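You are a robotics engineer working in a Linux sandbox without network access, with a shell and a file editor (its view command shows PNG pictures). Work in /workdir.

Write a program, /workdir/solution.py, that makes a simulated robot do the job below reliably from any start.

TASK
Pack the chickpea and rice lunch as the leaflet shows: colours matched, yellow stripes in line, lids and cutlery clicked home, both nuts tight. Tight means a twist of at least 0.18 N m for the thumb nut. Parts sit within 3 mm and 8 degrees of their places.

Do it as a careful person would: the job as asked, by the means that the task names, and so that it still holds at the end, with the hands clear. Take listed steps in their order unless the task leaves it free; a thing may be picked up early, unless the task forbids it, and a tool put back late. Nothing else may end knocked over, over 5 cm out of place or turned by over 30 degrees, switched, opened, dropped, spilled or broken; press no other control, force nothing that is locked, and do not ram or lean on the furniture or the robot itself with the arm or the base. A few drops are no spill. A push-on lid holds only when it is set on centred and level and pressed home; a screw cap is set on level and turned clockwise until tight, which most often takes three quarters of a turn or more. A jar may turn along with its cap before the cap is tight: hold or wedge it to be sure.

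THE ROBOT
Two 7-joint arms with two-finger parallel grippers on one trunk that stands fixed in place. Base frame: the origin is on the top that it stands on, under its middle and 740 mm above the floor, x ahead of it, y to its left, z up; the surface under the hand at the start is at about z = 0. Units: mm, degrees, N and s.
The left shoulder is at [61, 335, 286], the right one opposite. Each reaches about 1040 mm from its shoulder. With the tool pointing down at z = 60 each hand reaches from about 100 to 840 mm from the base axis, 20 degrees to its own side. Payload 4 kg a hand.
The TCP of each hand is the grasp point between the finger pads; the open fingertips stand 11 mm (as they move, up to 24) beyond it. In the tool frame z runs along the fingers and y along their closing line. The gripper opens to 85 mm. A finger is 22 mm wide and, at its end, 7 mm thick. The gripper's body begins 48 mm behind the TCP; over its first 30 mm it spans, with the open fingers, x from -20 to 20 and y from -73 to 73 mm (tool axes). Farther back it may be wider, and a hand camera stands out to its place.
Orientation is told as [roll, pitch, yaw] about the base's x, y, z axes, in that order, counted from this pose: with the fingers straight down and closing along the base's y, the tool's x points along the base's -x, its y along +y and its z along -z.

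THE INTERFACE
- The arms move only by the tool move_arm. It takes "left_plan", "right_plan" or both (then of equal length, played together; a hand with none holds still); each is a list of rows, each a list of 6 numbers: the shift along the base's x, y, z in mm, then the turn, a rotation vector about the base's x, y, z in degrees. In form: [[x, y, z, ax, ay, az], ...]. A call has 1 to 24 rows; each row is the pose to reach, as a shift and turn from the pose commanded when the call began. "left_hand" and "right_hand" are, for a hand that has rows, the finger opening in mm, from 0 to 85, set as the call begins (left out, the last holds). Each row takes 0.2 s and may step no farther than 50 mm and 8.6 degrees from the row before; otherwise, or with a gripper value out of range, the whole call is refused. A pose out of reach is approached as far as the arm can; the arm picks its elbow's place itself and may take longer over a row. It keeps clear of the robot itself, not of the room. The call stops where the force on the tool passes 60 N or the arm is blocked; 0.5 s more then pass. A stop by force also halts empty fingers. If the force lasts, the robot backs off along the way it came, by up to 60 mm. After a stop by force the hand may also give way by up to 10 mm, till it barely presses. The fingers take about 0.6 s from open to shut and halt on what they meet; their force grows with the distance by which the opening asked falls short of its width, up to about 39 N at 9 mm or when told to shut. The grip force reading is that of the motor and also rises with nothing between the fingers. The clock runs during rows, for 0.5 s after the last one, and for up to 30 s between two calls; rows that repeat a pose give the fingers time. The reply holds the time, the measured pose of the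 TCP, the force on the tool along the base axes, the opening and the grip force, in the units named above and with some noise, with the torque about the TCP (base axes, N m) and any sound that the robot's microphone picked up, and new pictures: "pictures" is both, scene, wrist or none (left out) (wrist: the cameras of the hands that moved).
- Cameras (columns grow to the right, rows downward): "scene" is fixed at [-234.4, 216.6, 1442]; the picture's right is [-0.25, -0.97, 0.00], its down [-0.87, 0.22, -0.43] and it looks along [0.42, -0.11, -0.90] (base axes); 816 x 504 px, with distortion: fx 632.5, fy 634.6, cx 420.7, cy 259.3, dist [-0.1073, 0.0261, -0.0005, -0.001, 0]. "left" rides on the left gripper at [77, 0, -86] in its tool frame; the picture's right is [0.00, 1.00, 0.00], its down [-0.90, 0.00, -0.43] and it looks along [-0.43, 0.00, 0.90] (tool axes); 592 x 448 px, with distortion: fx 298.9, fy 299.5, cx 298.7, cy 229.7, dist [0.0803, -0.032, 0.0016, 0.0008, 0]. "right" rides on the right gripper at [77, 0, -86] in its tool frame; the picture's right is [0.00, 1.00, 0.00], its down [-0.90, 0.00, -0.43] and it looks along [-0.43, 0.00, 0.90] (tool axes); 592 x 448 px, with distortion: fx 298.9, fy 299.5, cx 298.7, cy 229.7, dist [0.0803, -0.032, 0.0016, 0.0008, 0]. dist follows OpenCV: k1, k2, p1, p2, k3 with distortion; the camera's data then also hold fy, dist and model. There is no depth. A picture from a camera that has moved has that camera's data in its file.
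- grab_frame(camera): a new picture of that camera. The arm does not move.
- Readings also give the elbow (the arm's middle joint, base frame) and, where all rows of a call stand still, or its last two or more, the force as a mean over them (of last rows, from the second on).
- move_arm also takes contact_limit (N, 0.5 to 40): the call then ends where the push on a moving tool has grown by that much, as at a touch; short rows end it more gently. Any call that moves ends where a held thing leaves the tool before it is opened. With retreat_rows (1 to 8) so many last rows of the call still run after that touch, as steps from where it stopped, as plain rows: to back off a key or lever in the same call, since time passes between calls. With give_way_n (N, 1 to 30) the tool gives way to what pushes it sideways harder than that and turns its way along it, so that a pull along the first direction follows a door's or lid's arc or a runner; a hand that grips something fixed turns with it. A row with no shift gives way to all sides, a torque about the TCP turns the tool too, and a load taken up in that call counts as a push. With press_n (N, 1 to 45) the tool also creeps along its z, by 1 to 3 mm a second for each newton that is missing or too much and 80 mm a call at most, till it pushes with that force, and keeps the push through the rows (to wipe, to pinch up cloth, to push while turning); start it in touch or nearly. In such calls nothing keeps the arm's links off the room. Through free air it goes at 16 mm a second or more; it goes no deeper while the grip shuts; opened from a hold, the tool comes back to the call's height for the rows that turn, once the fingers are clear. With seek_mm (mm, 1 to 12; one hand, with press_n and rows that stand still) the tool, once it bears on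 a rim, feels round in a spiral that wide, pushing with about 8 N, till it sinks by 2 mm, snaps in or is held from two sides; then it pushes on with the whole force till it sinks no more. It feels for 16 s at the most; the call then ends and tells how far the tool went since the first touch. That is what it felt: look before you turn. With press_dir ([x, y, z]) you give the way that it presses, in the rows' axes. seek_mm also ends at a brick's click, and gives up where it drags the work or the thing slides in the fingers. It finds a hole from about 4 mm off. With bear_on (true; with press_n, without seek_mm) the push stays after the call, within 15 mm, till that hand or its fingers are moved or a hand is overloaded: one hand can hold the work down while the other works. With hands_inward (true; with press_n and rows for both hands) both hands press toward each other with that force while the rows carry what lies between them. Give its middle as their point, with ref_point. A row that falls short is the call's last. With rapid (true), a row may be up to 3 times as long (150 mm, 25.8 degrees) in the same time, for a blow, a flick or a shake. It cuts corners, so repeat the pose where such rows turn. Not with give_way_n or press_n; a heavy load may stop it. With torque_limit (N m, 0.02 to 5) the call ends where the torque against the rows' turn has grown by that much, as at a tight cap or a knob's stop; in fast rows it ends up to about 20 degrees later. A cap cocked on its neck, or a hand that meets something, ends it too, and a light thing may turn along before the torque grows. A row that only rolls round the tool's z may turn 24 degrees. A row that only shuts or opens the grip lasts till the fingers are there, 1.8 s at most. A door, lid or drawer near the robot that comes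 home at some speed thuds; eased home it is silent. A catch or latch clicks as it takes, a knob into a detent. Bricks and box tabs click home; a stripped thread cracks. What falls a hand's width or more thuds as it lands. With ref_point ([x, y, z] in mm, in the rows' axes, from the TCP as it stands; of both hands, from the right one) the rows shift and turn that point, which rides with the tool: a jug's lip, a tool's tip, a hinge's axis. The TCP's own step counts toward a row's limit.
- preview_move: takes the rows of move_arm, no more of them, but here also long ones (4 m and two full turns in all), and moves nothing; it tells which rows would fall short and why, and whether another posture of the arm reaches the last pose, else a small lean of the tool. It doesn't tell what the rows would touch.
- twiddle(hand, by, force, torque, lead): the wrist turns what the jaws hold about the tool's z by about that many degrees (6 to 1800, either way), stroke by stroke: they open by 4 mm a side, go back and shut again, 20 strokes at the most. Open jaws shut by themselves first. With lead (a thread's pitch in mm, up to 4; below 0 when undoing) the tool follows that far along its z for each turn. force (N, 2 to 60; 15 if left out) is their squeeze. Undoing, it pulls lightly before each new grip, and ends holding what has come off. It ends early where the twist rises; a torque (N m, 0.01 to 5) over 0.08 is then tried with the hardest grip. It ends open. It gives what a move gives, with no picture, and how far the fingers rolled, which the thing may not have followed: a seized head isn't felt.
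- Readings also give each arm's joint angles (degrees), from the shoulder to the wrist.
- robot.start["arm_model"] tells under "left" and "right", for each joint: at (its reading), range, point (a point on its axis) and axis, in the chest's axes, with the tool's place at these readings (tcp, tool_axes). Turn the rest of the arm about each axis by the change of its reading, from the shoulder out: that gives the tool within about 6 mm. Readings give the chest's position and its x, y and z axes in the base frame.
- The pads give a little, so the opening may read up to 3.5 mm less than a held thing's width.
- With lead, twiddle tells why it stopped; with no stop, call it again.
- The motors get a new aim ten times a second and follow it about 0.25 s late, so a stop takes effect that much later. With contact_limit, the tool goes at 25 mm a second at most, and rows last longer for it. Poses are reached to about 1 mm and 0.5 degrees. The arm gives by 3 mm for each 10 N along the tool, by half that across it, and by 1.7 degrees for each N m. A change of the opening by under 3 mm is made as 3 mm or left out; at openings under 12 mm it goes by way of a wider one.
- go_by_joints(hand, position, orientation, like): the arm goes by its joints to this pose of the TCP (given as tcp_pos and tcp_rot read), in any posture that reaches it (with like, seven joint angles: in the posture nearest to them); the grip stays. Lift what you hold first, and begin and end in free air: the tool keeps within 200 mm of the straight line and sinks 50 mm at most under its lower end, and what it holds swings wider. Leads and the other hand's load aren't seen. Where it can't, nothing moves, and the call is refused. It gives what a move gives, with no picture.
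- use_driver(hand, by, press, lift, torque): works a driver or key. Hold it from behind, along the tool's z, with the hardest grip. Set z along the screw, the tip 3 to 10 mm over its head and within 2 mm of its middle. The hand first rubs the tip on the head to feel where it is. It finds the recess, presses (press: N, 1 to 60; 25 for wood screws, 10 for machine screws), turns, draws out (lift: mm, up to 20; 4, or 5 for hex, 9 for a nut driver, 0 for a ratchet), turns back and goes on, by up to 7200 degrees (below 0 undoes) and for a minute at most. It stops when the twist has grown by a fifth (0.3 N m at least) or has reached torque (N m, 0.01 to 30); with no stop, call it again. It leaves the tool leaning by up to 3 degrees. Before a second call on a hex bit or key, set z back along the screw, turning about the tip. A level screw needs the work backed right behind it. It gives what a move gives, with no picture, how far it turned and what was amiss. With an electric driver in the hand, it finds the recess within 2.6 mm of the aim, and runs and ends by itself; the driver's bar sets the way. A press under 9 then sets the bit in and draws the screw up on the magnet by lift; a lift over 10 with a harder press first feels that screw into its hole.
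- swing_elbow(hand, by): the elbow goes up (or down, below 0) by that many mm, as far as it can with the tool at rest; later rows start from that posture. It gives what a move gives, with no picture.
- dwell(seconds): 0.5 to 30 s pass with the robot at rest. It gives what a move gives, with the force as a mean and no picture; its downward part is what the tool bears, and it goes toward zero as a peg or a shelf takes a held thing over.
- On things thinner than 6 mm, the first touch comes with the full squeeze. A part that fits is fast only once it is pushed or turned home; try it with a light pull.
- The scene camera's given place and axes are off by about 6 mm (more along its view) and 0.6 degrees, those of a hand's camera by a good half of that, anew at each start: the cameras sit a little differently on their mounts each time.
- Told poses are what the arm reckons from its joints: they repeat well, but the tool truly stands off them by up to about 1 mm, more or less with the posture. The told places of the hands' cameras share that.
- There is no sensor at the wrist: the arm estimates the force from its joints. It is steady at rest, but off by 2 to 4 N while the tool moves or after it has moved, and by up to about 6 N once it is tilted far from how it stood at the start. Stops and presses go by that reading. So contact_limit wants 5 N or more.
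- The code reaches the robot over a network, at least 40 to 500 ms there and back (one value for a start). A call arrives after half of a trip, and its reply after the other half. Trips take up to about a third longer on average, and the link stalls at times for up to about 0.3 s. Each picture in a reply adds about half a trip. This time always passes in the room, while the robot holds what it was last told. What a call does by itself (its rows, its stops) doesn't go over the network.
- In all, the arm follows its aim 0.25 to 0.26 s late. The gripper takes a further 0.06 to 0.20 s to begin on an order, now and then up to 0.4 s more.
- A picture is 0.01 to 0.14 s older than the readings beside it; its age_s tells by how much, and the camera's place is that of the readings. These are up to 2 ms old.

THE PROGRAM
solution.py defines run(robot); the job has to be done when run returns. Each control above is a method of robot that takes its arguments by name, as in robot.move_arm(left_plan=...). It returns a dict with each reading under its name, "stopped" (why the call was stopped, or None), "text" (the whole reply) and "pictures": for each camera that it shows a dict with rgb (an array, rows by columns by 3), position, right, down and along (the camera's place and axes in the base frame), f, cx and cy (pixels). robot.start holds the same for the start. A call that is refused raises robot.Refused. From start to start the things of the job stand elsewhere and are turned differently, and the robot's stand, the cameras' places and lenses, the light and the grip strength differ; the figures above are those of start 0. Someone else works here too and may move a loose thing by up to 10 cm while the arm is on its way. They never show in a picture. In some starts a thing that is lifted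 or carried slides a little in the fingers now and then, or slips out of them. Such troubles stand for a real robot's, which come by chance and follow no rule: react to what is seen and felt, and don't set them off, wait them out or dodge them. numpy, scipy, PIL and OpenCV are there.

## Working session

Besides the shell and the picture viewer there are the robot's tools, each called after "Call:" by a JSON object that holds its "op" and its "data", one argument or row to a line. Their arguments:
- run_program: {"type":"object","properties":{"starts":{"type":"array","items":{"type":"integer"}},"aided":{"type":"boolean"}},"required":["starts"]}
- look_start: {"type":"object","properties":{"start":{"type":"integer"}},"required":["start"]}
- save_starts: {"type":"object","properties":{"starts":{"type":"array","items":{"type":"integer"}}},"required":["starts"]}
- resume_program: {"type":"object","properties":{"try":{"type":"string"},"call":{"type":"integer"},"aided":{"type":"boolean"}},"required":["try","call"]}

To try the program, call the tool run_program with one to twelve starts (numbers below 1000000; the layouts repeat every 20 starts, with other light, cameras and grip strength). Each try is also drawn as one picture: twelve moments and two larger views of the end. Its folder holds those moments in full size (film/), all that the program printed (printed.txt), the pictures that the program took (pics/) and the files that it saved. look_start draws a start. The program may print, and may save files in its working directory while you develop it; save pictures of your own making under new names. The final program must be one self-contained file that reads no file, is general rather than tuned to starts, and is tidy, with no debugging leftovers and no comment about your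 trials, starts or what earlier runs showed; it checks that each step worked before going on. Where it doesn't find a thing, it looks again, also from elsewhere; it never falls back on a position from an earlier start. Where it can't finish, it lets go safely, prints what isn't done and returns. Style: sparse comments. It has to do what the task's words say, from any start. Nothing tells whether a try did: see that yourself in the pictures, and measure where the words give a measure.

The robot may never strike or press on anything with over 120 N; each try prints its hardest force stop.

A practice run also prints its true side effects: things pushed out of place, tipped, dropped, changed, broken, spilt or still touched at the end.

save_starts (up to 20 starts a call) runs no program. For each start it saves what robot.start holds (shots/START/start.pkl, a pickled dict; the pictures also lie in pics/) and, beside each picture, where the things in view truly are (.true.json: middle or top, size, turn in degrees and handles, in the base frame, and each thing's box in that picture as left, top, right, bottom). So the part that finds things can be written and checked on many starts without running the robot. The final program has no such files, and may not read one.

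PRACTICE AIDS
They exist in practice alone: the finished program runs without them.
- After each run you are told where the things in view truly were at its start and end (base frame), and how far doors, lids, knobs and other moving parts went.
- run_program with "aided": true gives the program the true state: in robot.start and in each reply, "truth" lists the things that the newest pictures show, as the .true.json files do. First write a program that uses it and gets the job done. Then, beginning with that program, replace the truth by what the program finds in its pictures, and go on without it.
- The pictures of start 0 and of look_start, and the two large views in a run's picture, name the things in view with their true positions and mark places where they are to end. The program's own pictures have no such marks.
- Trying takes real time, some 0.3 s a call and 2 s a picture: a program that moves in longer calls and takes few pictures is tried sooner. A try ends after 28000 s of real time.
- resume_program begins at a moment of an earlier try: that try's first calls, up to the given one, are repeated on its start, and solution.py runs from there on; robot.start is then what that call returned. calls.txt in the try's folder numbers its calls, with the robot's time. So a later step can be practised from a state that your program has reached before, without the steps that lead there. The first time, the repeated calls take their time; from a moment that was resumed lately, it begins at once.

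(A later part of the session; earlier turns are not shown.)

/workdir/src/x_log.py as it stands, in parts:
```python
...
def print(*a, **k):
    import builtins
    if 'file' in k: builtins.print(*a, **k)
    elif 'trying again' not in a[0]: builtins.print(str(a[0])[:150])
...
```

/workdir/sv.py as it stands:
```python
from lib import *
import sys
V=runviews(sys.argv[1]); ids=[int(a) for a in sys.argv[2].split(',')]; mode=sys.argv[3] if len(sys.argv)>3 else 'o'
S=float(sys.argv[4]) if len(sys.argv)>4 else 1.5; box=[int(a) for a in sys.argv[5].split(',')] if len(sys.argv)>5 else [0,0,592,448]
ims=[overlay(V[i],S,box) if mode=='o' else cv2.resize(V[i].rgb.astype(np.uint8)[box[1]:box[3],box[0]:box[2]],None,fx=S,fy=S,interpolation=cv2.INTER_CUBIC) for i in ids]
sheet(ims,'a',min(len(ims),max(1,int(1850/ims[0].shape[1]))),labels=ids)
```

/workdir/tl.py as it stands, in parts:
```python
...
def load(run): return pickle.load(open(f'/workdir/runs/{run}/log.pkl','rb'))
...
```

View /workdir/v/a.png

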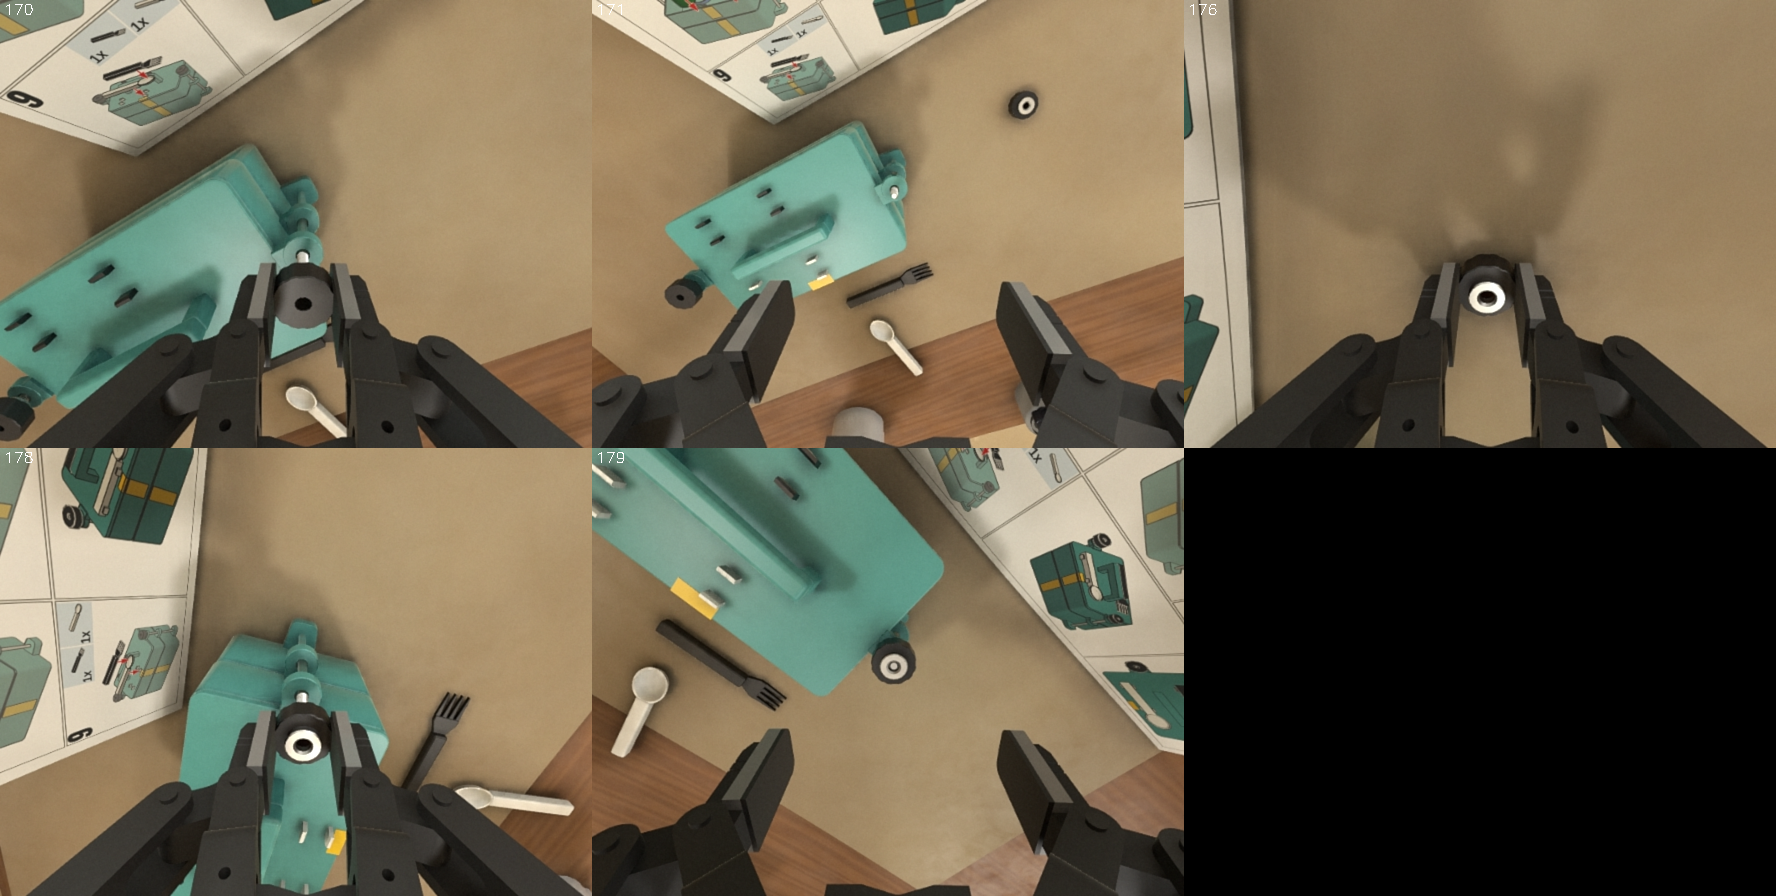

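```bash
cd /workdir && cat > hs.py <<'E'
import re,sys,glob
for d in sorted(sum([glob.glob(f'runs/{a}_*') for a in sys.argv[1:]],[])):
    name=None;n=0
    for l in open(d+'/log.txt'):
        if l.startswith('====='): name=' '.join(l.split()[1:3])
        if l.startswith('  view'): v=l.split()[1]
        if l.startswith(('held','hold')):
            x=[float(a) for a in re.findall(r'-?\d+\.\d+',l)]
            if l.startswith('held'): h=x; 
            else:
                n+=1
                if abs(x[0])>0.6 or abs(x[9])>0.8 or abs(x[11])>1.5 or x[6]<h[6]-0.1 or abs(x[7])>0.9:
                    print(d[5:],v,name,'| firm x%.1f s%.2f (fresh %.2f/%.2f) | free x%.1f z%.1f ry%.1f rz%.1f s%.2f'%(x[0],x[6],h[6],h[13],x[7],x[9],x[11],x[12],x[13]))
    print(d,n)
E
python3 hs.py 016 017
```

```text
016_start0 37 nut 0.93 | firm x-0.3 s0.52 (fresh 0.53/0.61) | free x-1.4 z1.8 ry-2.8 rz0.0 s0.63
016_start0 69 nut 0.28 | firm x2.0 s0.60 (fresh 0.70/0.72) | free x1.2 z1.1 ry0.0 rz0.1 s0.61
016_start0 70 nut 0.28 | firm x0.0 s0.59 (fresh 0.70/0.72) | free x-0.3 z0.5 ry0.8 rz0.0 s0.60
runs/016_start0 8
016_start4 48 nut 0.55 | firm x0.7 s0.39 (fresh 0.55/0.62) | free x3.1 z-2.7 ry-9.4 rz-0.0 s0.57
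runs/016_start4 7
016_start9 37 nut 0.28 | firm x-0.1 s0.60 (fresh 0.59/0.61) | free x-0.9 z0.9 ry-0.3 rz0.0 s0.63
016_start9 38 nut 0.28 | firm x-0.0 s0.59 (fresh 0.59/0.61) | free x-1.3 z1.5 ry-0.7 rz-0.0 s0.65
016_start9 49 nut 0.28 | firm x0.0 s0.58 (fresh 0.65/0.65) | free x-2.2 z2.6 ry-2.8 rz0.0 s0.62
runs/016_start9 7
017_start21 28 red tub | firm x0.0 s0.45 (fresh 0.63/0.65) | free x-0.9 z1.4 ry-0.3 rz0.0 s0.60
017_start21 39 red tub | firm x-0.1 s0.50 (fresh 0.62/0.64) | free x0.5 z0.5 ry-2.7 rz-0.1 s0.75
017_start21 40 red tub | firm x1.3 s0.51 (fresh 0.62/0.64) | free x0.6 z0.3 ry-2.5 rz-0.4 s0.75
017_start21 53 red lid | firm x0.4 s0.75 (fresh 0.93/0.94) | free x0.7 z0.4 ry-0.8 rz-0.0 s0.81
017_start21 75 blue pot | firm x-0.2 s0.48 (fresh 0.48/0.55) | free x-0.7 z0.5 ry2.0 rz-0.0 s0.51
017_start21 76 blue pot | firm x0.2 s0.39 (fresh 0.48/0.55) | free x-0.5 z0.5 ry1.8 rz0.0 s0.38
017_start21 83 green pot | firm x5.5 s0.52 (fresh 0.55/0.63) | free x3.3 z1.4 ry3.3 rz0.1 s0.61
017_start21 84 green pot | firm x-2.9 s0.42 (fresh 0.55/0.63) | free x-5.8 z5.6 ry0.1 rz0.0 s0.64
017_start21 85 green pot | firm x-0.1 s0.42 (fresh 0.55/0.63) | free x-2.9 z5.5 ry0.2 rz0.0 s0.74
017_start21 86 green pot | firm x0.1 s0.40 (fresh 0.55/0.63) | free x-2.9 z5.6 ry0.1 rz-0.1 s0.63
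017_start21 87 green pot | firm x0.2 s0.38 (fresh 0.55/0.63) | free x-2.9 z5.6 ry0.1 rz-0.0 s0.76
017_start21 106 orange cap | firm x0.1 s0.51 (fresh 0.58/0.62) | free x0.2 z0.5 ry-2.6 rz-0.1 s0.60
017_start21 107 orange cap | firm x0.1 s0.43 (fresh 0.58/0.62) | free x0.1 z0.4 ry-3.2 rz-0.0 s0.61
017_start21 112 orange cap | firm x0.0 s0.56 (fresh 0.68/0.80) | free x0.2 z-0.4 ry0.6 rz0.0 s0.63
017_start21 113 orange cap | firm x0.2 s0.49 (fresh 0.68/0.80) | free x0.4 z-0.5 ry0.4 rz0.0 s0.61
017_start21 118 orange cap | firm x0.1 s0.50 (fresh 0.67/0.71) | free x0.7 z-1.2 ry1.5 rz-0.0 s0.59
017_start21 119 orange cap | firm x-0.2 s0.49 (fresh 0.67/0.71) | free x0.3 z0.6 ry-3.3 rz0.1 s0.50
017_start21 125 yellow cap | firm x0.1 s0.65 (fresh 0.78/0.81) | free x3.2 z0.6 ry-14.9 rz-0.2 s0.56
017_start21 126 yellow cap | firm x0.3 s0.56 (fresh 0.78/0.81) | free x0.3 z0.6 ry-3.6 rz-0.1 s0.64
017_start21 133 green cap | firm x-0.1 s0.64 (fresh 0.76/0.75) | free x0.1 z-0.4 ry0.4 rz-0.0 s0.67
017_start21 139 blue cap | firm x-1.5 s0.56 (fresh 0.86/0.90) | free x-0.1 z-1.8 ry-0.3 rz-0.1 s0.77
017_start21 144 blue cap | firm x0.1 s0.68 (fresh 0.79/0.83) | free x-0.1 z0.8 ry-2.6 rz0.0 s0.69
017_start21 145 blue cap | firm x0.0 s0.62 (fresh 0.79/0.83) | free x-0.0 z0.7 ry-2.9 rz0.1 s0.67
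017_start21 170 nut 0.28 | firm x-2.0 s0.68 (fresh 0.79/0.81) | free x-0.4 z-2.1 ry-0.1 rz-0.0 s0.87
runs/017_start21 46
017_start23 21 white tub | firm x-0.1 s0.65 (fresh 0.57/0.60) | free x-0.6 z0.9 ry-0.5 rz0.1 s0.68
017_start23 65 blue pot | firm x0.2 s0.36 (fresh 0.47/0.53) | free x0.3 z-0.3 ry-0.1 rz-0.0 s0.39
017_start23 86 blue cap | firm x-0.1 s0.76 (fresh 0.87/0.89) | free x-0.2 z0.2 ry-0.1 rz0.0 s0.77
017_start23 92 orange cap | firm x0.0 s0.39 (fresh 0.81/0.81) | free x0.6 z-0.9 ry0.8 rz-0.0 s0.38
017_start23 93 orange cap | firm x1.4 s0.28 (fresh 0.81/0.81) | free x1.2 z-0.5 ry-2.7 rz-0.0 s0.32
017_start23 99 orange cap | firm x-0.1 s0.55 (fresh 0.70/0.74) | free x0.1 z0.2 ry-1.1 rz-0.0 s0.64
017_start23 105 yellow cap | firm x-0.1 s0.62 (fresh 0.84/0.83) | free x5.1 z-0.1 ry-14.2 rz-0.1 s0.51
017_start23 106 yellow cap | firm x-0.1 s0.61 (fresh 0.84/0.83) | free x1.7 z-0.5 ry-2.9 rz-0.1 s0.52
017_start23 112 green cap | firm x0.2 s0.42 (fresh 0.81/0.86) | free x-0.0 z0.7 ry-2.6 rz-0.0 s0.43
017_start23 113 green cap | firm x-0.1 s0.38 (fresh 0.81/0.86) | free x0.1 z0.3 ry-2.5 rz-0.0 s0.37
017_start23 127 nut 0.28 | firm x-0.1 s0.82 (fresh 0.64/0.65) | free x-0.7 z0.8 ry-0.4 rz0.0 s0.84
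017_start23 128 nut 0.28 | firm x0.0 s0.83 (fresh 0.64/0.65) | free x-0.6 z0.8 ry-0.4 rz0.0 s0.85
runs/017_start23 34
017_start24 29 red tub | firm x0.8 s0.57 (fresh 0.58/0.59) | free x1.5 z-0.9 ry0.2 rz-0.1 s0.61
017_start24 36 white lid | firm x-0.5 s0.65 (fresh 0.74/0.74) | free x2.2 z-0.5 ry-0.8 rz-0.0 s0.65
017_start24 43 red lid | firm x1.0 s0.71 (fresh 0.94/0.94) | free x1.0 z0.3 ry-0.7 rz0.1 s0.79
017_start24 44 red lid | firm x-0.8 s0.81 (fresh 0.94/0.94) | free x0.2 z-0.1 ry-0.6 rz-0.0 s0.79
017_start24 59 blue pot | firm x0.2 s0.40 (fresh 0.42/0.56) | free x0.9 z-0.8 ry-1.9 rz-0.0 s0.44
017_start24 93 green cap | firm x0.0 s0.66 (fresh 0.76/0.75) | free x0.9 z-1.2 ry1.0 rz0.0 s0.70
017_start24 94 green cap | firm x-0.1 s0.68 (fresh 0.76/0.75) | free x0.8 z-1.1 ry0.9 rz0.1 s0.70
017_start24 100 orange cap | firm x-0.1 s0.69 (fresh 0.70/0.78) | free x0.4 z-0.8 ry1.5 rz-0.0 s0.67
017_start24 107 yellow cap | firm x0.1 s0.62 (fresh 0.80/0.82) | free x0.6 z-0.1 ry-1.7 rz-0.2 s0.68
017_start24 108 yellow cap | firm x-0.1 s0.57 (fresh 0.80/0.82) | free x2.6 z-1.4 ry-3.2 rz-0.2 s0.51
runs/017_start24 32
017_start25 21 white tub | firm x-0.6 s0.51 (fresh 0.58/0.58) | free x-0.5 z0.8 ry1.1 rz0.1 s0.68
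017_start25 22 white tub | firm x0.2 s0.44 (fresh 0.58/0.58) | free x1.0 z-0.2 ry1.6 rz-0.2 s0.65
017_start25 48 red lid | firm x0.8 s0.71 (fresh 0.91/0.91) | free x0.7 z0.3 ry-0.8 rz0.1 s0.81
017_start25 61 shallow 0.00 | firm x2.6 s0.30 (fresh 0.60/0.62) | free x-0.3 z5.5 ry0.1 rz0.1 s0.69
runs/017_start25 18
```

```bash
cd /workdir && for s in 21 23; do grep -n -A26 -m1 -E "^[0-9]+ twiddle" runs/017_start$s/replies.txt | grep -vE "chest|elbow" | cut -c1-400 | head -22; echo; done; grep -E " twiddle" -B1 -A1 runs/017_start2[13]/calls.txt | cut -c1-200 | head; python3 - <<'E'
import pickle
s=pickle.load(open('/workdir/shots/0/start.pkl','rb'))
print([j['range'] for j in s['arm_model']['left']['joints']] if 'joints' in s['arm_model']['left'] else s['arm_model']['left'])
E
```

```text
12207:749 twiddle {'hand': 'right', 'by': 400, 'torque': 0.3, 'lead': 1.0} => t: 1486.3
12208-left_tcp_pos: [89.5, 789.9, 380.5]
12209-left_tcp_rot: [0.0, 0.0, -120.2]
12210-left_force: [0.3, -0.7, 2.7]
12211-left_mean force: [0.36, -0.77, 2.74]
12212-left_moment: [0.41, -0.11, 0.04]
12213-left_finger_gap: 38.9
12214-left_grip_force: 0.1
12215-left_joint angles: [-66.0, 21.7, 33.1, 68.7, -11.7, 92.9, 36.8]
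12217-right_tcp_pos: [471.5, 54.0, 149.4]
12218-right_tcp_rot: [-0.1, 0.0, -176.7]
12219-right_force: [2.7, -0.6, 1.9]
12220-right_mean force: [2.74, -0.49, 1.95]
12221-right_moment: [0.24, 0.44, -0.03]
12222-right_finger_gap: 38.1
12223-right_grip_force: 0.1
12224-right_joint angles: [41.4, 42.0, -2.7, 74.4, 2.0, 63.6, -40.9]
12228-fingers rolled: 400.0
12229-strokes: 4
12230-750 move_arm {} => t: 1487.6
12231-left_tcp_pos: [89.5, 790.0, 380.3]
12232-left_tcp_rot: [0.0, -0.1, -120.2]

8553:536 twiddle {'hand': 'left', 'by': 400, 'torque': 0.3, 'lead': 1.0} => t: 1084.6
8554-left_tcp_pos: [472.5, 267.5, 147.7]
8555-left_tcp_rot: [0.4, 0.0, -49.1]
8556-left_force: [-0.8, -2.9, 0.5]
8557-left_mean force: [-0.8, -2.8, 0.66]
8558-left_moment: [0.58, -0.24, 0.02]
8559-left_finger_gap: 40.7
8560-left_grip_force: 0.1
8561-left_joint angles: [-33.2, 46.1, -70.2, 104.6, 48.4, 65.8, 175.0]
8563-right_tcp_pos: [90.5, -789.6, 380.3]
8564-right_tcp_rot: [0.1, -0.1, 120.3]
8565-right_force: [0.2, 0.8, 0.4]
8566-right_mean force: [0.2, 0.77, 0.31]
8567-right_moment: [-0.03, 0.0, 0.09]
8568-right_finger_gap: 34.0
8569-right_grip_force: 0.1
8570-right_joint angles: [-63.2, 22.1, 37.4, 68.8, -13.1, 93.1, 38.1]
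8574-fingers rolled: 400.0
8575-strokes: 3
8576-537 move_arm {} => t: 1087.1
8577-left_tcp_pos: [471.3, 266.8, 147.6]
8578-left_tcp_rot: [0.2, 0.2, -75.7]

runs/017_start21/calls.txt-748 1453.4 s move_arm
runs/017_start21/calls.txt:749 1486.3 s twiddle
runs/017_start21/calls.txt-750 1487.6 s move_arm
runs/017_start21/calls.txt-751 1488.5 s move_arm
runs/017_start21/calls.txt:752 1521.7 s twiddle
runs/017_start21/calls.txt-753 1522.9 s move_arm
runs/017_start21/calls.txt-754 1523.8 s move_arm
runs/017_start21/calls.txt:755 1556.4 s twiddle
runs/017_start21/calls.txt-756 1557.7 s move_arm
runs/017_start21/calls.txt-757 1558.7 s move_arm
{'at': [6.17, 21.14, -29.48, 91.17, 10.82, 70.52, 142.4], 'range': [[-175.0, 175.0], [-126.0, 126.0], [-175.0, 175.0], [2.0, 145.0], [-175.0, 175.0], [-117.0, 117.0], [-175.0, 175.0]], 'point': [[60.0, 330.0, -128.3], [60.6, 335.3, 0.0], [136.7, 333.5, 196.3], [208.6, 320.2, 393.6], [360.8, 195.0, 325.4], [439.8, 133.8, 290.1], [439.7, 133.6, 122.6]], 'axis': [[0.0, 0.0, -1.0], [0.1075, 0.9942, 0.0], [0.3586, -0.0388, 0.9327], [0.55, 0.8161, -0.1775], [0.7468, -0.5757, -0.3329], [0.6104, 0.7921, -0.0004], [0.0002, -0.0007, -1.0]], 'slides': [False, False, False, False, False, False, False], 'tcp': [439.8, 133.5, -19.4], 'tool_axes': [[-1.0, 0.0003, -0.0002], [0.0003, 1.0, -0.0007], [0.0002, -0.0007, -1.0]]}
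```

```bash
cd /workdir && grep -h -E "twiddle" runs/01[3-6]_*/log.txt | cut -c1-260 | head -40
```

```text
  call 181 twiddle the grip shut on nothing ['heard: thud']
    twiddled [-1.8 -1.2 -3.8 y-99.8 t0.3] F [-0.2, 0.6, 0.7] M [-0.09, -0.07, -0.02] gap 0.00 aim (0.00 0.00 0.00)
  call 182 twiddle the jaws are shut, and hold nothing []
    twiddled [-1.8 -1.1 -3.9 y-99.8 t0.3] F [-0.3, 0.6, 0.7] M [-0.08, -0.08, -0.02] gap 0.00 aim (0.00 0.00 0.00)
  call 183 twiddle the jaws are shut, and hold nothing []
    twiddled [-1.8 -1.1 -3.9 y-99.8 t0.3] F [-0.2, 0.6, 0.7] M [-0.07, -0.07, -0.02] gap 0.00 aim (0.00 0.00 0.00)
    twiddled [6.2 3.4 -6.1 y-73.6 t11.1] F [-0.9, 0.5, -2.3] M [0.05, -0.22, 0.01] gap 40.30 aim (0.00 0.00 0.00)
  call 209 twiddle the grip shut on nothing []
    twiddled [8.2 1.5 0.3 y-10.8 t1.5] F [-0.6, 1.3, -0.9] M [-0.09, -0.21, 0.0] gap 0.00 aim (0.00 0.00 0.00)
  call 210 twiddle the jaws are shut, and hold nothing []
    twiddled [8.2 1.4 0.4 y-10.8 t1.6] F [-1.3, 1.8, -1.4] M [-0.07, -0.2, 0.0] gap 0.00 aim (0.00 0.00 0.00)
  call 125 twiddle the grip shut on nothing []
    twiddled [-3.2 -0.1 13.9 y-79.9 t3.6] [-0.11, -0.03, 0.13] 0.00 -20.10 ['t: 331.3', 'fingers rolled: 260.0', 'strokes: 2', 'stopped: the grip shut on nothing']
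    twiddled [4.4 2.5 6.7 y-120.1 t0.6] [-0.21, -0.22, -0.14] 38.00 175.50 ['t: 654.5', 'fingers rolled: 840.0', 'strokes: 6']
    twiddled [5.3 1.7 4.8 y-109.9 t0.8] [-0.22, 0.29, -0.09] 38.00 169.40 ['t: 726.2', 'fingers rolled: 890.0', 'strokes: 6']
  call 246 twiddle the twist at the wrist rose to the torque asked for []
    twiddled [6.7 -3.6 2.7 y100.9 t0.9] [-0.16, -0.08, -0.1] 38.00 -13.10 ['t: 805.2', 'fingers rolled: 725.0', 'strokes: 8', 'stopped: the twist at the wrist rose to the torque asked for']
    twiddled [-0.9 -0.2 4.0 y0.2 t0.7] [-0.03, -0.11, 0.09] 40.60 95.10 ['t: 314.9', 'fingers rolled: 360.0', 'strokes: 4']
    twiddled [-1.1 0.4 3.1 y0.1 t1.2] [-0.25, -0.19, -0.23] 40.60 93.50 ['t: 347.1', 'fingers rolled: 360.0', 'strokes: 4']
    twiddled [-2.7 -0.6 3.0 y-0.1 t1.5] [0.09, -0.02, -0.14] 40.30 92.40 ['t: 380.6', 'fingers rolled: 360.0', 'strokes: 4']
    twiddled [-3.3 -0.4 1.5 y-0.4 t1.4] [-0.26, 0.04, -0.12] 40.30 91.70 ['t: 414.0', 'fingers rolled: 360.0', 'strokes: 4']
    twiddled [-3.4 -0.1 0.3 y-0.1 t2.2] [-0.15, 0.0, -0.08] 40.00 91.20 ['t: 446.3', 'fingers rolled: 360.0', 'strokes: 4']
    twiddled [-4.6 -0.1 0.1 y-0.2 t3.1] [-0.45, -0.09, -0.2] 39.00 90.60 ['t: 478.8', 'fingers rolled: 360.0', 'strokes: 4']
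  call 136 twiddle the twist at the wrist rose to the torque asked for []
    twiddled [-10.5 1.9 -0.2 y-40.3 t2.7] [-0.22, -0.01, -0.1] 38.10 124.30 ['t: 519.7', 'fingers rolled: 232.0', 'strokes: 6', 'stopped: the twist at the wrist rose to the torque asked for']
    twiddled [-1.6 -0.3 5.2 y179.8 t0.8] [-0.13, -0.17, 0.11] 40.50 105.00 ['t: 301.9', 'fingers rolled: 360.0', 'strokes: 3']
    twiddled [-1.3 -0.5 4.4 y-179.9 t1.1] [-0.33, 0.01, 0.05] 40.50 105.20 ['t: 334.0', 'fingers rolled: 360.0', 'strokes: 3']
    twiddled [-2.5 -1.5 4.6 y179.7 t1.6] [-0.27, -0.15, 0.04] 39.30 105.70 ['t: 366.2', 'fingers rolled: 360.0', 'strokes: 3']
    twiddled [-2.1 -1.6 3.7 y179.9 t2.2] [-0.14, 0.12, 0.09] 38.40 105.70 ['t: 398.2', 'fingers rolled: 360.0', 'strokes: 3']
    twiddled [-2.5 -2.1 2.5 y-179.8 t2.8] [-0.26, -0.09, -0.07] 38.40 105.30 ['t: 430.5', 'fingers rolled: 360.0', 'strokes: 3']
    twiddled [-3.2 -2.7 2.0 y-179.8 t3.3] [-0.09, 0.13, 0.07] 38.40 105.40 ['t: 462.5', 'fingers rolled: 360.0', 'strokes: 3']
  call 125 twiddle the twist at the wrist rose to the torque asked for []
    twiddled [-3.6 -3.1 1.7 y172.9 t3.2] [-0.23, 0.03, 0.06] 38.10 111.50 ['t: 503.4', 'fingers rolled: 205.0', 'strokes: 4', 'stopped: the twist at the wrist rose to the torque asked for']
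```

```bash
cd /workdir && sed -n 58,76p runs/017_start24/log.txt | cut -c1-200; grep -E "would fall|out of reach" runs/017_start24/replies.txt | sed -E 's/row ([0-9]+), [0-9, ]+ ([0-9]+) \(/row \1..\2 (/' | cut -c1-250 | head; echo; grep -n -A14 "===== blue pot" runs/017_start25/log.txt | cut -c1-200 | head -24; grep -E "would fall|out of reach" runs/017_start25/replies.txt | sed -E 's/row ([0-9]+), [0-9, ]+ ([0-9]+) \(/row \1..\2 (/' | cut -c1-250 | head -4; echo; grep -E "would fall|out of reach" runs/017_start21/replies.txt | sed -E 's/row ([0-9]+), [0-9, ]+ ([0-9]+) \(/row \1..\2 (/' | cut -c1-250 | head -4
```

```text
  down [-0.1 0.1 -0.2 y0.0 t0.1] [1.3, 1.0, -2.9]
  view 30 call 93 left [464.7 109.8 170.3 y-178.9 t0.1] (-0.17 0.28 0.15) [19, 29, -14, 95, 8, 56, -37]
box [464.2 151.3 6.0 y-88.9 t0.0] [-0.1 -0.1 -0.0 y0.2 t0.0] 0.68
RESULT red tub [-0.4 -0.4 -0.0 y-0.3 t0.0] 0.78
===== white lid 3.04 right [0.0 -21.0 22.2 y90.0 t0.0] True
  view 31 call 100 right [162.9 227.6 137.4 y-125.3 t0.4] (0.29 0.28 -0.11) [77, 44, -5, 74, 3, 63, -27]
TROUBLE the right arm did not get through
===== white lid 4.18 right [0.0 -21.0 21.7 y90.0 t0.0] True
TROUBLE the right arm cannot get there
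===== white lid 4.32 right [0.0 -21.0 21.7 y-90.0 t0.0] True
TROUBLE the right arm cannot get there
===== white lid 5.82 right [0.0 -21.0 21.7 y-90.0 t0.0] True
TROUBLE the right arm cannot get there
===== white lid 6.62 left [-0.0 -30.9 24.6 y90.0 t30.0] True
  view 32 call 111 left [181.7 300.0 163.0 y-124.7 t30.0] (0.03 -0.03 -0.03) [-33, 10, -9, 139, -16, 58, -20]
  view 33 call 113 left [210.7 339.6 85.5 y-125.3 t30.3] (0.05 0.13 -0.06) [-36, 29, -8, 137, -14, 43, -15]
measure white lid [187.5 306.7 5.8 y145.0 t0.2] 0.89 [187.6 306.8 6.0 y145.0 t0.0] 0.88
  view 34 call 117 left [205.7 331.7 31.1 y-125.2 t29.9] (0.35 -0.40 0.53) [-36, 40, -9, 140, -16, 28, -11]
before [-0.1 -0.3 -0.0 y-0.0 t0.0] 0.77
right hand out of reach, approached as far as the arm can: row 9 (row 9: the arm would meet the other arm; short by 37.0 mm and 0.0 degrees)
103 preview_move {} => right hand would fall short: row 4..6 (row 4: the arm would meet the other arm; short by 8.0 mm and 0.0 degrees; another posture of the arm reaches the last pose)
104 preview_move {} => right hand would fall short: row 2..24 (row 2: the arm would meet the other arm; short by 1.0 mm and 8.0 degrees; another posture of the arm reaches the last pose)
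105 preview_move {} => right hand would fall short: row 2..24 (row 2: the arm would meet the other arm; short by 1.0 mm and 8.0 degrees; another posture of the arm reaches the last pose)
left hand out of reach, approached as far as the arm can: row 2 (row 2: joint 6, 7 at its end (1 is at the shoulder); short by 2.0 mm and 12.0 degrees)
left hand out of reach, approached as far as the arm can: row 1
532 preview_move {} => left hand would fall short: row 1..24 (row 1: joint 6, 7 at its end (1 is at the shoulder); short by 12.0 mm and 0.0 degrees; another posture of the arm reaches the last pose)

235:===== blue pot 1.81 left [3.8 -1.0 34.6 y-15.0 t10.0] True
236-  view 92 call 315 left [220.4 -249.1 150.3 y-12.6 t5.7] (-0.04 0.11 -0.15) [65, 52, -28, 61, 28, 76, 100]
237-TROUBLE the left arm cannot get there
238:===== blue pot 1.62 left [3.8 -1.0 34.6 y165.0 t10.0] True
239-  view 93 call 319 left [131.3 -200.0 143.3 y166.9 t5.6] (0.08 -0.02 -0.11) [88, 40, 6, 80, 2, 62, -72]
240-  view 94 call 321 left [187.0 -244.5 96.8 y166.4 t5.5] (-0.03 -0.11 -0.13) [83, 50, 5, 69, 1, 63, -66]
241-measure blue pot [181.6 -240.5 4.2 y0.5 t13.0] 0.78 [180.0 -240.5 6.0 y5.4 t0.0] 0.53
242-  view 95 call 325 left [173.0 -236.5 37.8 y106.0 t18.2] (0.20 0.08 0.13) [87, 48, 0, 92, 27, 33, -33]
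243-before [-0.5 0.2 -0.0 y-0.1 t0.0] 0.59
244-grip blue pot 37.60 33.40 [0.8, 0.9, 1.0]
245-  view 96 call 326 left [172.8 -236.6 38.1 y106.0 t18.2] (-0.00 -0.02 0.43) [87, 48, 0, 92, 27, 33, -33]
246-held (-0.41 0.27 0.01 0.00 -0.00 0.33) 0.55 (-0.50 0.03 0.63 0.00 -0.73 0.23) 0.60
247-TROUBLE the left arm cannot get there
248-TROUBLE the left arm cannot get there
249-TROUBLE the left arm cannot get there
250-TROUBLE the left arm cannot get there
251-TROUBLE the left arm cannot get there
252-TROUBLE the left arm cannot get there
286 preview_move {} => right hand would fall short: row 3..5 (row 3: the arm would meet the other arm; short by 6.0 mm and 0.0 degrees; no clear posture reaches the last pose from here; it does with the tool turned by [4.0, 14.0, 1.0] degrees about t
316 preview_move {} => left hand would fall short: row 3 (row 3: the arm would meet the other arm; short by 29.0 mm and 0.0 degrees; another posture of the arm reaches the last pose)
328 preview_move {} => left hand would fall short: row 1 (row 1: the arm would meet the other arm; short by 9.0 mm and 0.0 degrees; another posture of the arm reaches the last pose)
329 preview_move {} => left hand would fall short: row 1 (row 1: the arm would meet the other arm; short by 9.0 mm and 0.0 degrees; another posture of the arm reaches the last pose)

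617 preview_move {} => right hand would fall short: row 24 (row 24: the arm would meet the other arm; short by 9.0 mm and 0.0 degrees; no clear posture reaches the last pose from here; it does with the tool turned by [13.0, -7.0, 0.0] degrees about t
```

```bash
cd /workdir && sed -n '/===== orange cap/,/RESULT orange cap/p' runs/017_start21/log.txt | grep -vE "^box|^measure|^before|^grip" | cut -c1-150 | head -60; python3 sv.py 017_start21 105,106,107,118,119 o 2 170,150,430,400
```

```text
===== orange cap 0.50 left [0.0 0.0 24.2 y-0.0 t0.0] True
  view 102 call 414 left [383.6 -242.0 140.8 y2.3 t0.2] (0.08 0.05 0.20) [53, 58, -22, 46, 19, 78, 108]
  view 103 call 416 left [328.6 -244.1 90.7 y1.8 t0.1] (-0.01 0.20 0.24) [56, 57, -22, 58, 20, 68, 102]
  view 104 call 420 left [338.9 -243.8 29.6 y-0.0 t0.2] (0.07 0.21 -0.60) [55, 62, -22, 59, 22, 62, 104]
  view 105 call 421 left [338.9 -244.0 29.9 y-0.0 t0.3] (0.07 0.01 -0.30) [55, 62, -22, 59, 22, 62, 104]
held (-0.88 -0.06 -0.00 -0.00 0.00 -0.01) 0.58 (0.79 0.04 -1.28 -0.00 0.88 0.01) 0.62
  view 106 call 424 left [528.0 131.6 182.2 y29.6 t0.5] (-0.06 0.13 0.09) [11, 35, -20, 85, 13, 63, 117]
hold (0.15 0.42 -0.01 -0.00 -0.01 -0.06) 0.51 (0.16 0.21 0.48 0.00 -2.63 -0.05) 0.60
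  view 107 call 426 left [497.2 113.9 133.8 y30.2 t0.1] (0.04 -0.04 -0.04) [15, 36, -18, 92, 13, 54, 112]
hold (0.14 0.04 -0.01 -0.00 -0.01 -0.00) 0.43 (0.13 -0.24 0.42 0.00 -3.22 -0.02) 0.61
put down orange cap [330.2 -24.8 30.3 y59.9 t3.0]
===== orange cap 0.30 left [0.0 0.0 24.2 y-0.0 t0.0] True
  view 108 call 434 left [353.1 13.5 140.1 y59.6 t0.2] (0.09 -0.24 -0.05) [37, 29, -15, 103, 10, 49, 64]
  view 109 call 436 left [325.5 -34.3 90.1 y59.2 t0.1] (0.19 0.02 -0.09) [44, 36, -14, 103, 12, 43, 56]
  view 110 call 440 left [330.5 -25.7 30.0 y57.3 t0.1] (0.22 -0.02 -0.20) [44, 42, -13, 106, 15, 34, 57]
  view 111 call 441 left [330.5 -25.7 30.3 y57.3 t0.1] (0.22 -0.02 0.10) [44, 42, -13, 106, 15, 34, 57]
held (-0.89 0.24 -0.01 -0.00 -0.01 0.04) 0.68 (0.40 0.07 -0.18 -0.00 -2.26 -0.03) 0.80
  view 112 call 444 left [526.5 130.9 181.7 y30.3 t0.2] (-0.35 -0.36 -0.26) [10, 35, -22, 84, 14, 63, 115]
hold (0.00 0.10 -0.01 -0.00 -0.01 -0.02) 0.56 (0.20 -0.10 -0.39 -0.00 0.61 0.01) 0.63
  view 113 call 446 left [496.6 114.2 133.7 y30.3 t0.2] (-0.27 0.19 -0.29) [13, 36, -20, 92, 14, 54, 111]
hold (0.18 0.03 -0.01 -0.00 -0.01 0.01) 0.49 (0.41 -0.15 -0.54 -0.00 0.41 0.03) 0.61
put down orange cap [330.3 -24.6 29.7 y-149.9 t0.3]
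===== orange cap 0.30 left [0.0 0.0 24.2 y15.0 t0.0] True
  view 114 call 455 left [298.5 -56.9 139.7 y-135.2 t0.2] (0.23 -0.09 -0.25) [75, 31, 25, 100, -16, 52, -88]
  view 115 call 457 left [336.6 -17.5 90.5 y-135.3 t0.2] (-0.25 0.17 0.10) [67, 35, 23, 105, -19, 44, -79]
  view 116 call 461 left [329.8 -24.5 30.1 y-135.7 t0.2] (-0.12 0.60 -0.10) [66, 42, 20, 107, -22, 35, -77]
  view 117 call 462 left [330.5 -25.4 30.2 y-135.7 t0.2] (0.58 -0.30 -0.00) [66, 42, 20, 107, -22, 35, -77]
held (-0.83 0.24 -0.00 0.00 0.00 0.01) 0.67 (0.58 0.00 -0.87 0.00 0.98 -0.01) 0.71
  view 118 call 465 left [464.8 105.7 181.7 y-164.7 t0.3] (-0.01 -0.08 -0.19) [43, 28, 21, 95, -11, 59, -34]
hold (0.13 -0.13 -0.01 0.00 -0.00 0.00) 0.50 (0.72 -0.10 -1.22 0.00 1.51 -0.01) 0.59
  view 119 call 467 left [498.1 115.9 134.0 y-165.1 t0.0] (-0.21 0.52 -0.10) [38, 35, 20, 93, -14, 54, -29]
hold (-0.16 0.08 -0.00 0.00 0.00 0.02) 0.49 (0.27 -0.18 0.56 -0.00 -3.32 0.06) 0.50
guide orange pot [0.2 0.5 0.0 y0.0 t0.0] 0.69
  hop 0 0 [-0.4 0.5 3.3 y-0.2 t0.2] [0.1, 1.3, 0.6]
  down [-0.8 1.0 0.9 y-0.2 t0.2] [-0.7, 1.1, 3.7]
  call 471 move_arm stopped in row 7 (left hand): the force on the tool changed by as much as was asked; the commanded pose now li ['heard: snap']
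  press 14 [-0.6 0.6 -0.5 y-0.2 t0.2] True
  view 120 call 475 left [497.9 114.5 193.6 y-164.6 t0.1] (0.26 -0.31 -0.20) [39, 30, 20, 89, -11, 63, -32]
RESULT orange cap [-1.0 0.3 -0.0 y-0.0 t0.0] 0.78
```

```bash
cd /workdir && cat src/vis.py
```

```text
# ---------------------------------------------------------------- pictures

CAMERA = shift(76.8, 0, -86.3) @ np.array([[0, -0.9026, -0.4305, 0], [1, 0, 0, 0], [0, -0.4305, 0.9026, 0], [0, 0, 0, 1]])
HUES = {'red': (-38, 22, 0.30), 'orange': (28, 69, 0.33), 'yellow': (71, 112, 0.36), 'green': (122, 172, 0.33),
        'teal': (176, 218, 0.30), 'blue': (222, 268, 0.40)}


def ramp(value, start, end):
    return np.clip((value - start) / (end - start), 0, 1)


def tones(rgb):
    """Red over green, green over blue and brightness, as logarithms."""
    log = np.log(np.asarray(rgb, np.float32) + 6)
    return np.stack([log[..., 0] - log[..., 1], log[..., 1] - log[..., 2], log.mean(-1)], -1)


def likeness(tone, colour):
    """How much tones, taken relative to the mat's, look like the colour."""
    a, b, light = tone[..., 0], tone[..., 1], tone[..., 2]
    if colour in HUES:
        start, end, strength = HUES[colour]
        off = np.abs(wrap(np.degrees(np.arctan2(b, a)) - (start + end) / 2))
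        return ramp(off - (end - start) / 2, 5, -5) * ramp(np.hypot(a, b), strength - 0.1, strength + 0.1)
    if colour == 'steel':
        return ramp(a, -0.25, -0.12) * ramp(light, -0.7, -0.4)
    if colour == 'cream':
        return ramp(light, 0.25, 0.45) * ramp(a, 0.15, 0.05)
    if colour == 'mat':
        return ramp(np.hypot(a, b), 0.11, 0.06) * ramp(np.abs(light + 0.2), 0.6, 0.45)
    if colour == 'wood':
        return ramp(a, 0.06, 0.12) * ramp(np.hypot(a - 0.15, b - 0.05), 0.25, 0.18)
    if colour == 'paper':
        return ramp(np.hypot(a + 0.05, b + 0.1), 0.25, 0.18) * ramp(light, 0.15, 0.3)
    grey = ramp(np.hypot(a + 0.1, b + 0.16), 0.34, 0.2)
    if colour == 'white':
        return grey * ramp(light - 2.5 * np.clip(b, -0.15, 0.1), 0.15, 0.55)
    return grey * ramp(light + 1.5 * np.clip(b, -0.2, 0), -0.4, -0.7)


class View:
    """A picture of a hand's camera. The mount is the hand's own array, so calibration reaches earlier views."""

    def __init__(self, picture, tcp, gap, mount, mat):
        self.rgb = np.asarray(picture['rgb'], np.float32)
        self.focal = np.array([picture['f'], picture.get('fy', picture['f'])])
        self.centre = np.array([picture['cx'], picture['cy']])
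        self.dist = np.asarray(picture.get('dist', np.zeros(5)), float)
        axes = np.stack([picture['right'], picture['down'], picture['along']], 1)
        self.tool = shift(*tcp)
        self.tool[:3, :3] = Rotation.from_matrix(axes @ CAMERA[:3, :3].T).as_matrix()
        self.gap, self.mount = int(round(gap)), mount
        self.mat = self.mat_tone(mat)
        self.masks, self.load = {}, []

    def mat_tone(self, usual):
        tone = tones(cv2.resize(self.rgb[:int(0.58 * len(self.rgb))], None, fx=0.2, fy=0.2,
                                interpolation=cv2.INTER_AREA)).reshape(-1, 3)
        found = np.array(usual, float)
        for width in (0.07, 0.05, 0.04):
            near = np.hypot(*(tone[:, :2] - found[:2]).T) < width
            if near.mean() < 0.08:
                return np.array(usual, float)
            found = np.r_[np.median(tone[near, :2], 0), np.percentile(tone[near, 2], 60)]
        return found

    @property
    def pose(self):
        return self.tool @ CAMERA @ twist(self.mount[:3], self.mount[3:])

    def pixels(self, q):
        """Pixels of points given in the camera's frame."""
        depth = np.maximum(q[..., 2], 1.0)
        x, y = np.clip(q[..., 0] / depth, -1.5, 1.5), np.clip(q[..., 1] / depth, -1.5, 1.5)
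        k1, k2, p1, p2, k3 = self.dist
        r = x * x + y * y
        gain = 1 + r * (k1 + r * (k2 + r * k3))
        return np.stack([x * gain + 2 * p1 * x * y + p2 * (r + 2 * x * x),
                         y * gain + 2 * p2 * x * y + p1 * (r + 2 * y * y)], -1) * self.focal + self.centre

    def project(self, points):
        return self.pixels(apply(inv(self.pose), points))

    def within(self, uv, border=3):
        size = np.array(self.rgb.shape[1::-1])
        return ((uv > border) & (uv < size - 1 - border)).all(-1)

    def sample(self, uv, image=None):
        uv = np.asarray(uv, np.float32)
        flat = uv.reshape(-1, uv.shape[-2], 2)
        image = self.rgb if image is None else image
        out = cv2.remap(image, flat[..., 0], flat[..., 1], cv2.INTER_LINEAR, borderMode=cv2.BORDER_REPLICATE)
        return out.reshape(uv.shape[:-1] + image.shape[2:])

    def mask(self, colour):
        """An image of how much each pixel looks like the colour, or is clear of the hand."""
        if colour not in self.masks:
            if colour == 'clear':
                image = np.ones(self.rgb.shape[:2], np.float32)
                for solid in gripper(self.gap)[:-3]:
                    hull = cv2.convexHull(np.round(self.project(apply(self.tool, solid.skin()))).astype(np.int32))
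                    cv2.fillConvexPoly(image, hull, 0)
                image = cv2.erode(image, np.ones((17, 17)))
            elif colour == 'grain':
                tone = tones(self.rgb) - self.mat
                down, across = np.gradient(cv2.GaussianBlur(tone[..., 2], (0, 0), 1))
                a, b, c = (cv2.GaussianBlur(k, (0, 0), 2.5) for k in (down * down, down * across, across * across))
                speckle = np.sqrt(np.maximum((a + c) / 2 - np.hypot((a - c) / 2, b), 0))
                off = np.linalg.norm((cv2.blur(tone, (5, 5)) - (0.04, 0.07, -0.05)) * (1, 1, 0.4), axis=-1)
                image = ramp(speckle - np.median(speckle), 0.006, 0.016) * ramp(off, 0.2, 0.12)
            else:
                image = likeness(tones(cv2.GaussianBlur(self.rgb, (0, 0), 0.7)) - self.mat, colour)
            self.masks[colour] = image.astype(np.float32)
        return self.masks[colour]

    def clear(self, uv):
        return self.within(uv) * self.sample(uv, self.mask('clear'))

    def hidden(self, points, obstacles, grow=1.0):
        """Which points the hand, its load or the obstacles, pairs of a solid and its pose, hide."""
        eye = self.pose[:3, 3]
        rays = points - eye
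        length = np.linalg.norm(rays, axis=1)
        out = np.zeros(len(points), bool)
        for solid, pose, margin in ([(s, self.tool, grow) for s in gripper(self.gap)[:-3]]
                                    + [(s, p, 0.3) for s, p in [*obstacles, *self.load] if not s.hole]):
            to = apply(pose, solid.middle) - eye
            along = np.clip(rays @ to / length, 0, length)
            near = ~out & (to @ to - 2 * along * (rays @ to) / length + along ** 2 < (solid.radius + margin + 1) ** 2)
            if near.any():
                out[near] = solid.hides(pose, points[near], eye, margin)
        return out


class Sighting:
    """The edges of a part that one view should show, and the edges that its picture does show near them."""

    def __init__(self, view, part, pose, obstacles=(), grow=1.0):
        self.view = view
        eye = apply(inv(pose), view.pose[:3, 3])
        found = []
        for solid in part.solids:
            if solid.colour:
                points, tangents, outward, kinds = solid.edges(eye)
                world = apply(pose, points)
                keep = view.within(view.project(world))
                if keep.any():
                    others = [(s, pose) for s in part.solids if s is not solid and not (solid.hole and s.at is solid.at)]
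                    keep[keep] = ~view.hidden(world[keep], others + list(obstacles), grow)
                found.append([f[keep] for f in (points, tangents, outward, kinds, np.full(len(keep), solid.colour, 'U6'))])
        self.points, self.tangents, self.outward, self.kinds, self.colours = (np.concatenate(f) for f in zip(*found))
        self.expected = len(self.points)
        self.also = {part.colour: [c for c in part.looks if c != 'grain']}

    def search(self, placed, reach):
        """Lists the likely edges across each model edge; placed takes the part into the camera's frame."""
        view = self.view
        self.start = view.pixels(apply(placed, self.points))
        along = view.pixels(apply(placed, self.points + 0.1 * self.tangents)) - self.start
        along /= np.linalg.norm(along, axis=1, keepdims=True) + 1e-12
        out = view.pixels(apply(placed, self.points + 0.1 * self.outward)) - self.start
        self.normals = np.c_[along[:, 1], -along[:, 0]]
        self.normals *= np.where((self.normals * out).sum(1) < 0, -1, 1)[:, None]
        steps = np.arange(-reach - 2, reach + 2.1, 0.5)
        line = self.start[:, None] + steps[None, :, None] * self.normals[:, None]
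        colour = sum(view.sample(line + k * along[:, None]) for k in (-1.2, 0, 1.2)) / 3
        tone = tones(colour) - view.mat
        like = np.zeros(tone.shape[:2])
        for name in set(self.colours):
            rows = self.colours == name
            like[rows] = np.max([likeness(tone[rows], c) for c in {name, *self.also.get(name, ())}], 0)
        linear = (colour / 255) ** GAMMA
        slope = (linear[:, 5:-3] - linear[:, 3:-5]) + 0.5 * (linear[:, 6:-2] - linear[:, 2:-6])
        scale = np.maximum(linear[:, 6:-2], linear[:, 2:-6]).mean(-1) + 0.02
        rate = np.linalg.norm(slope, axis=-1)
        inside = np.maximum(like[:, :-8], like[:, 2:-6])
        outside = like[:, 8:]
        darker = ramp(-slope.sum(-1) / (rate + 1e-9), 0, 1)
        kinds = self.kinds[:, None]
        match = np.where(kinds == CREASE, inside * darker,
                         inside * np.where(kinds == LIP, np.maximum(darker, 1 - outside), 1 - 0.6 * outside))
        contrast = rate / scale
        merit = contrast ** 2 / (contrast ** 2 + 0.2 ** 2) * (0.08 + 0.92 * match)
        peak = (rate[:, 1:-1] >= rate[:, :-2]) & (rate[:, 1:-1] > rate[:, 2:])
        merit = merit[:, 1:-1] * peak * (0.4 + 0.6 * rate[:, 1:-1] / (rate.max(1, keepdims=True) + 1e-9))
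        best = np.argsort(-merit, 1)[:, :4]
        a, b, c = (np.take_along_axis(rate, best + k, 1) for k in range(3))
        self.offsets = steps[5:-5][best] + 0.5 * np.clip(0.5 * (a - c) / np.minimum(a - 2 * b + c, -1e-9), -0.5, 0.5)
        self.merits = np.take_along_axis(merit, best, 1)

    def travel(self, placed):
        return ((self.view.pixels(apply(placed, self.points)) - self.start) * self.normals).sum(1)

    def pull(self, travel, blur):
        """For each edge point, how far the picture's edge lies from it and how much that counts."""
        miss = self.offsets - travel[:, None]
        weight = self.merits * np.exp(-0.5 * (miss / blur) ** 2)
        total = weight.sum(1)
        return (weight * miss).sum(1) / (total + 1e-9), total / (total + 0.25) * np.where(self.kinds == FOOT, 0.5, 1)

    def support(self, placed):
        miss = self.offsets - self.travel(placed)[:, None]
        return (np.minimum(self.merits / 0.5, 1) * np.exp(-0.5 * miss ** 2)).max(1)


GAMMA = 1.5


def align(look, place, spread, stages):
    """Fits parameters, whose prior is 0 +- spread, so that model edges meet the pictures' edges.

    look(x) gives the sightings, place(x) for each of them the part's pose in the camera's frame.
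    Returns the parameters, the mean support of the edge points and their number."""
    x, spread = np.zeros(len(spread)), np.asarray(spread, float)
    for blur in stages:
        sightings = look(x)
        used = [k for k, s in enumerate(sightings) if s.expected]
        if not used:
            return x, 0.0, 0
        placed = place(x)
        for k in used:
            sightings[k].search(placed[k], np.ceil(2.2 * blur + 1))

        def travels(at):
            poses = place(at)
            return [sightings[k].travel(poses[k]) for k in used]

        origin, base = x.copy(), travels(x)
        slopes = np.stack([np.concatenate(travels(x + 0.01 * e)) - np.concatenate(base) for e in np.eye(len(x))], 1) / 0.01
        cuts = np.cumsum([len(b) for b in base])[:-1]
        for _ in range(8):
            now = np.split(np.concatenate(base) + slopes @ (x - origin), cuts)
            miss, weight = (np.concatenate(v) for v in zip(*(sightings[k].pull(t, blur) for k, t in zip(used, now))))
            weight = weight / max(blur, 1.2) ** 2
            x = x + np.linalg.solve(slopes.T * weight @ slopes + np.diag(spread ** -2), slopes.T @ (weight * miss) - x / spread ** 2)
    placed = place(x)
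    support = np.concatenate([sightings[k].support(placed[k]) for k in used])
    return x, support.mean(), len(support)
```

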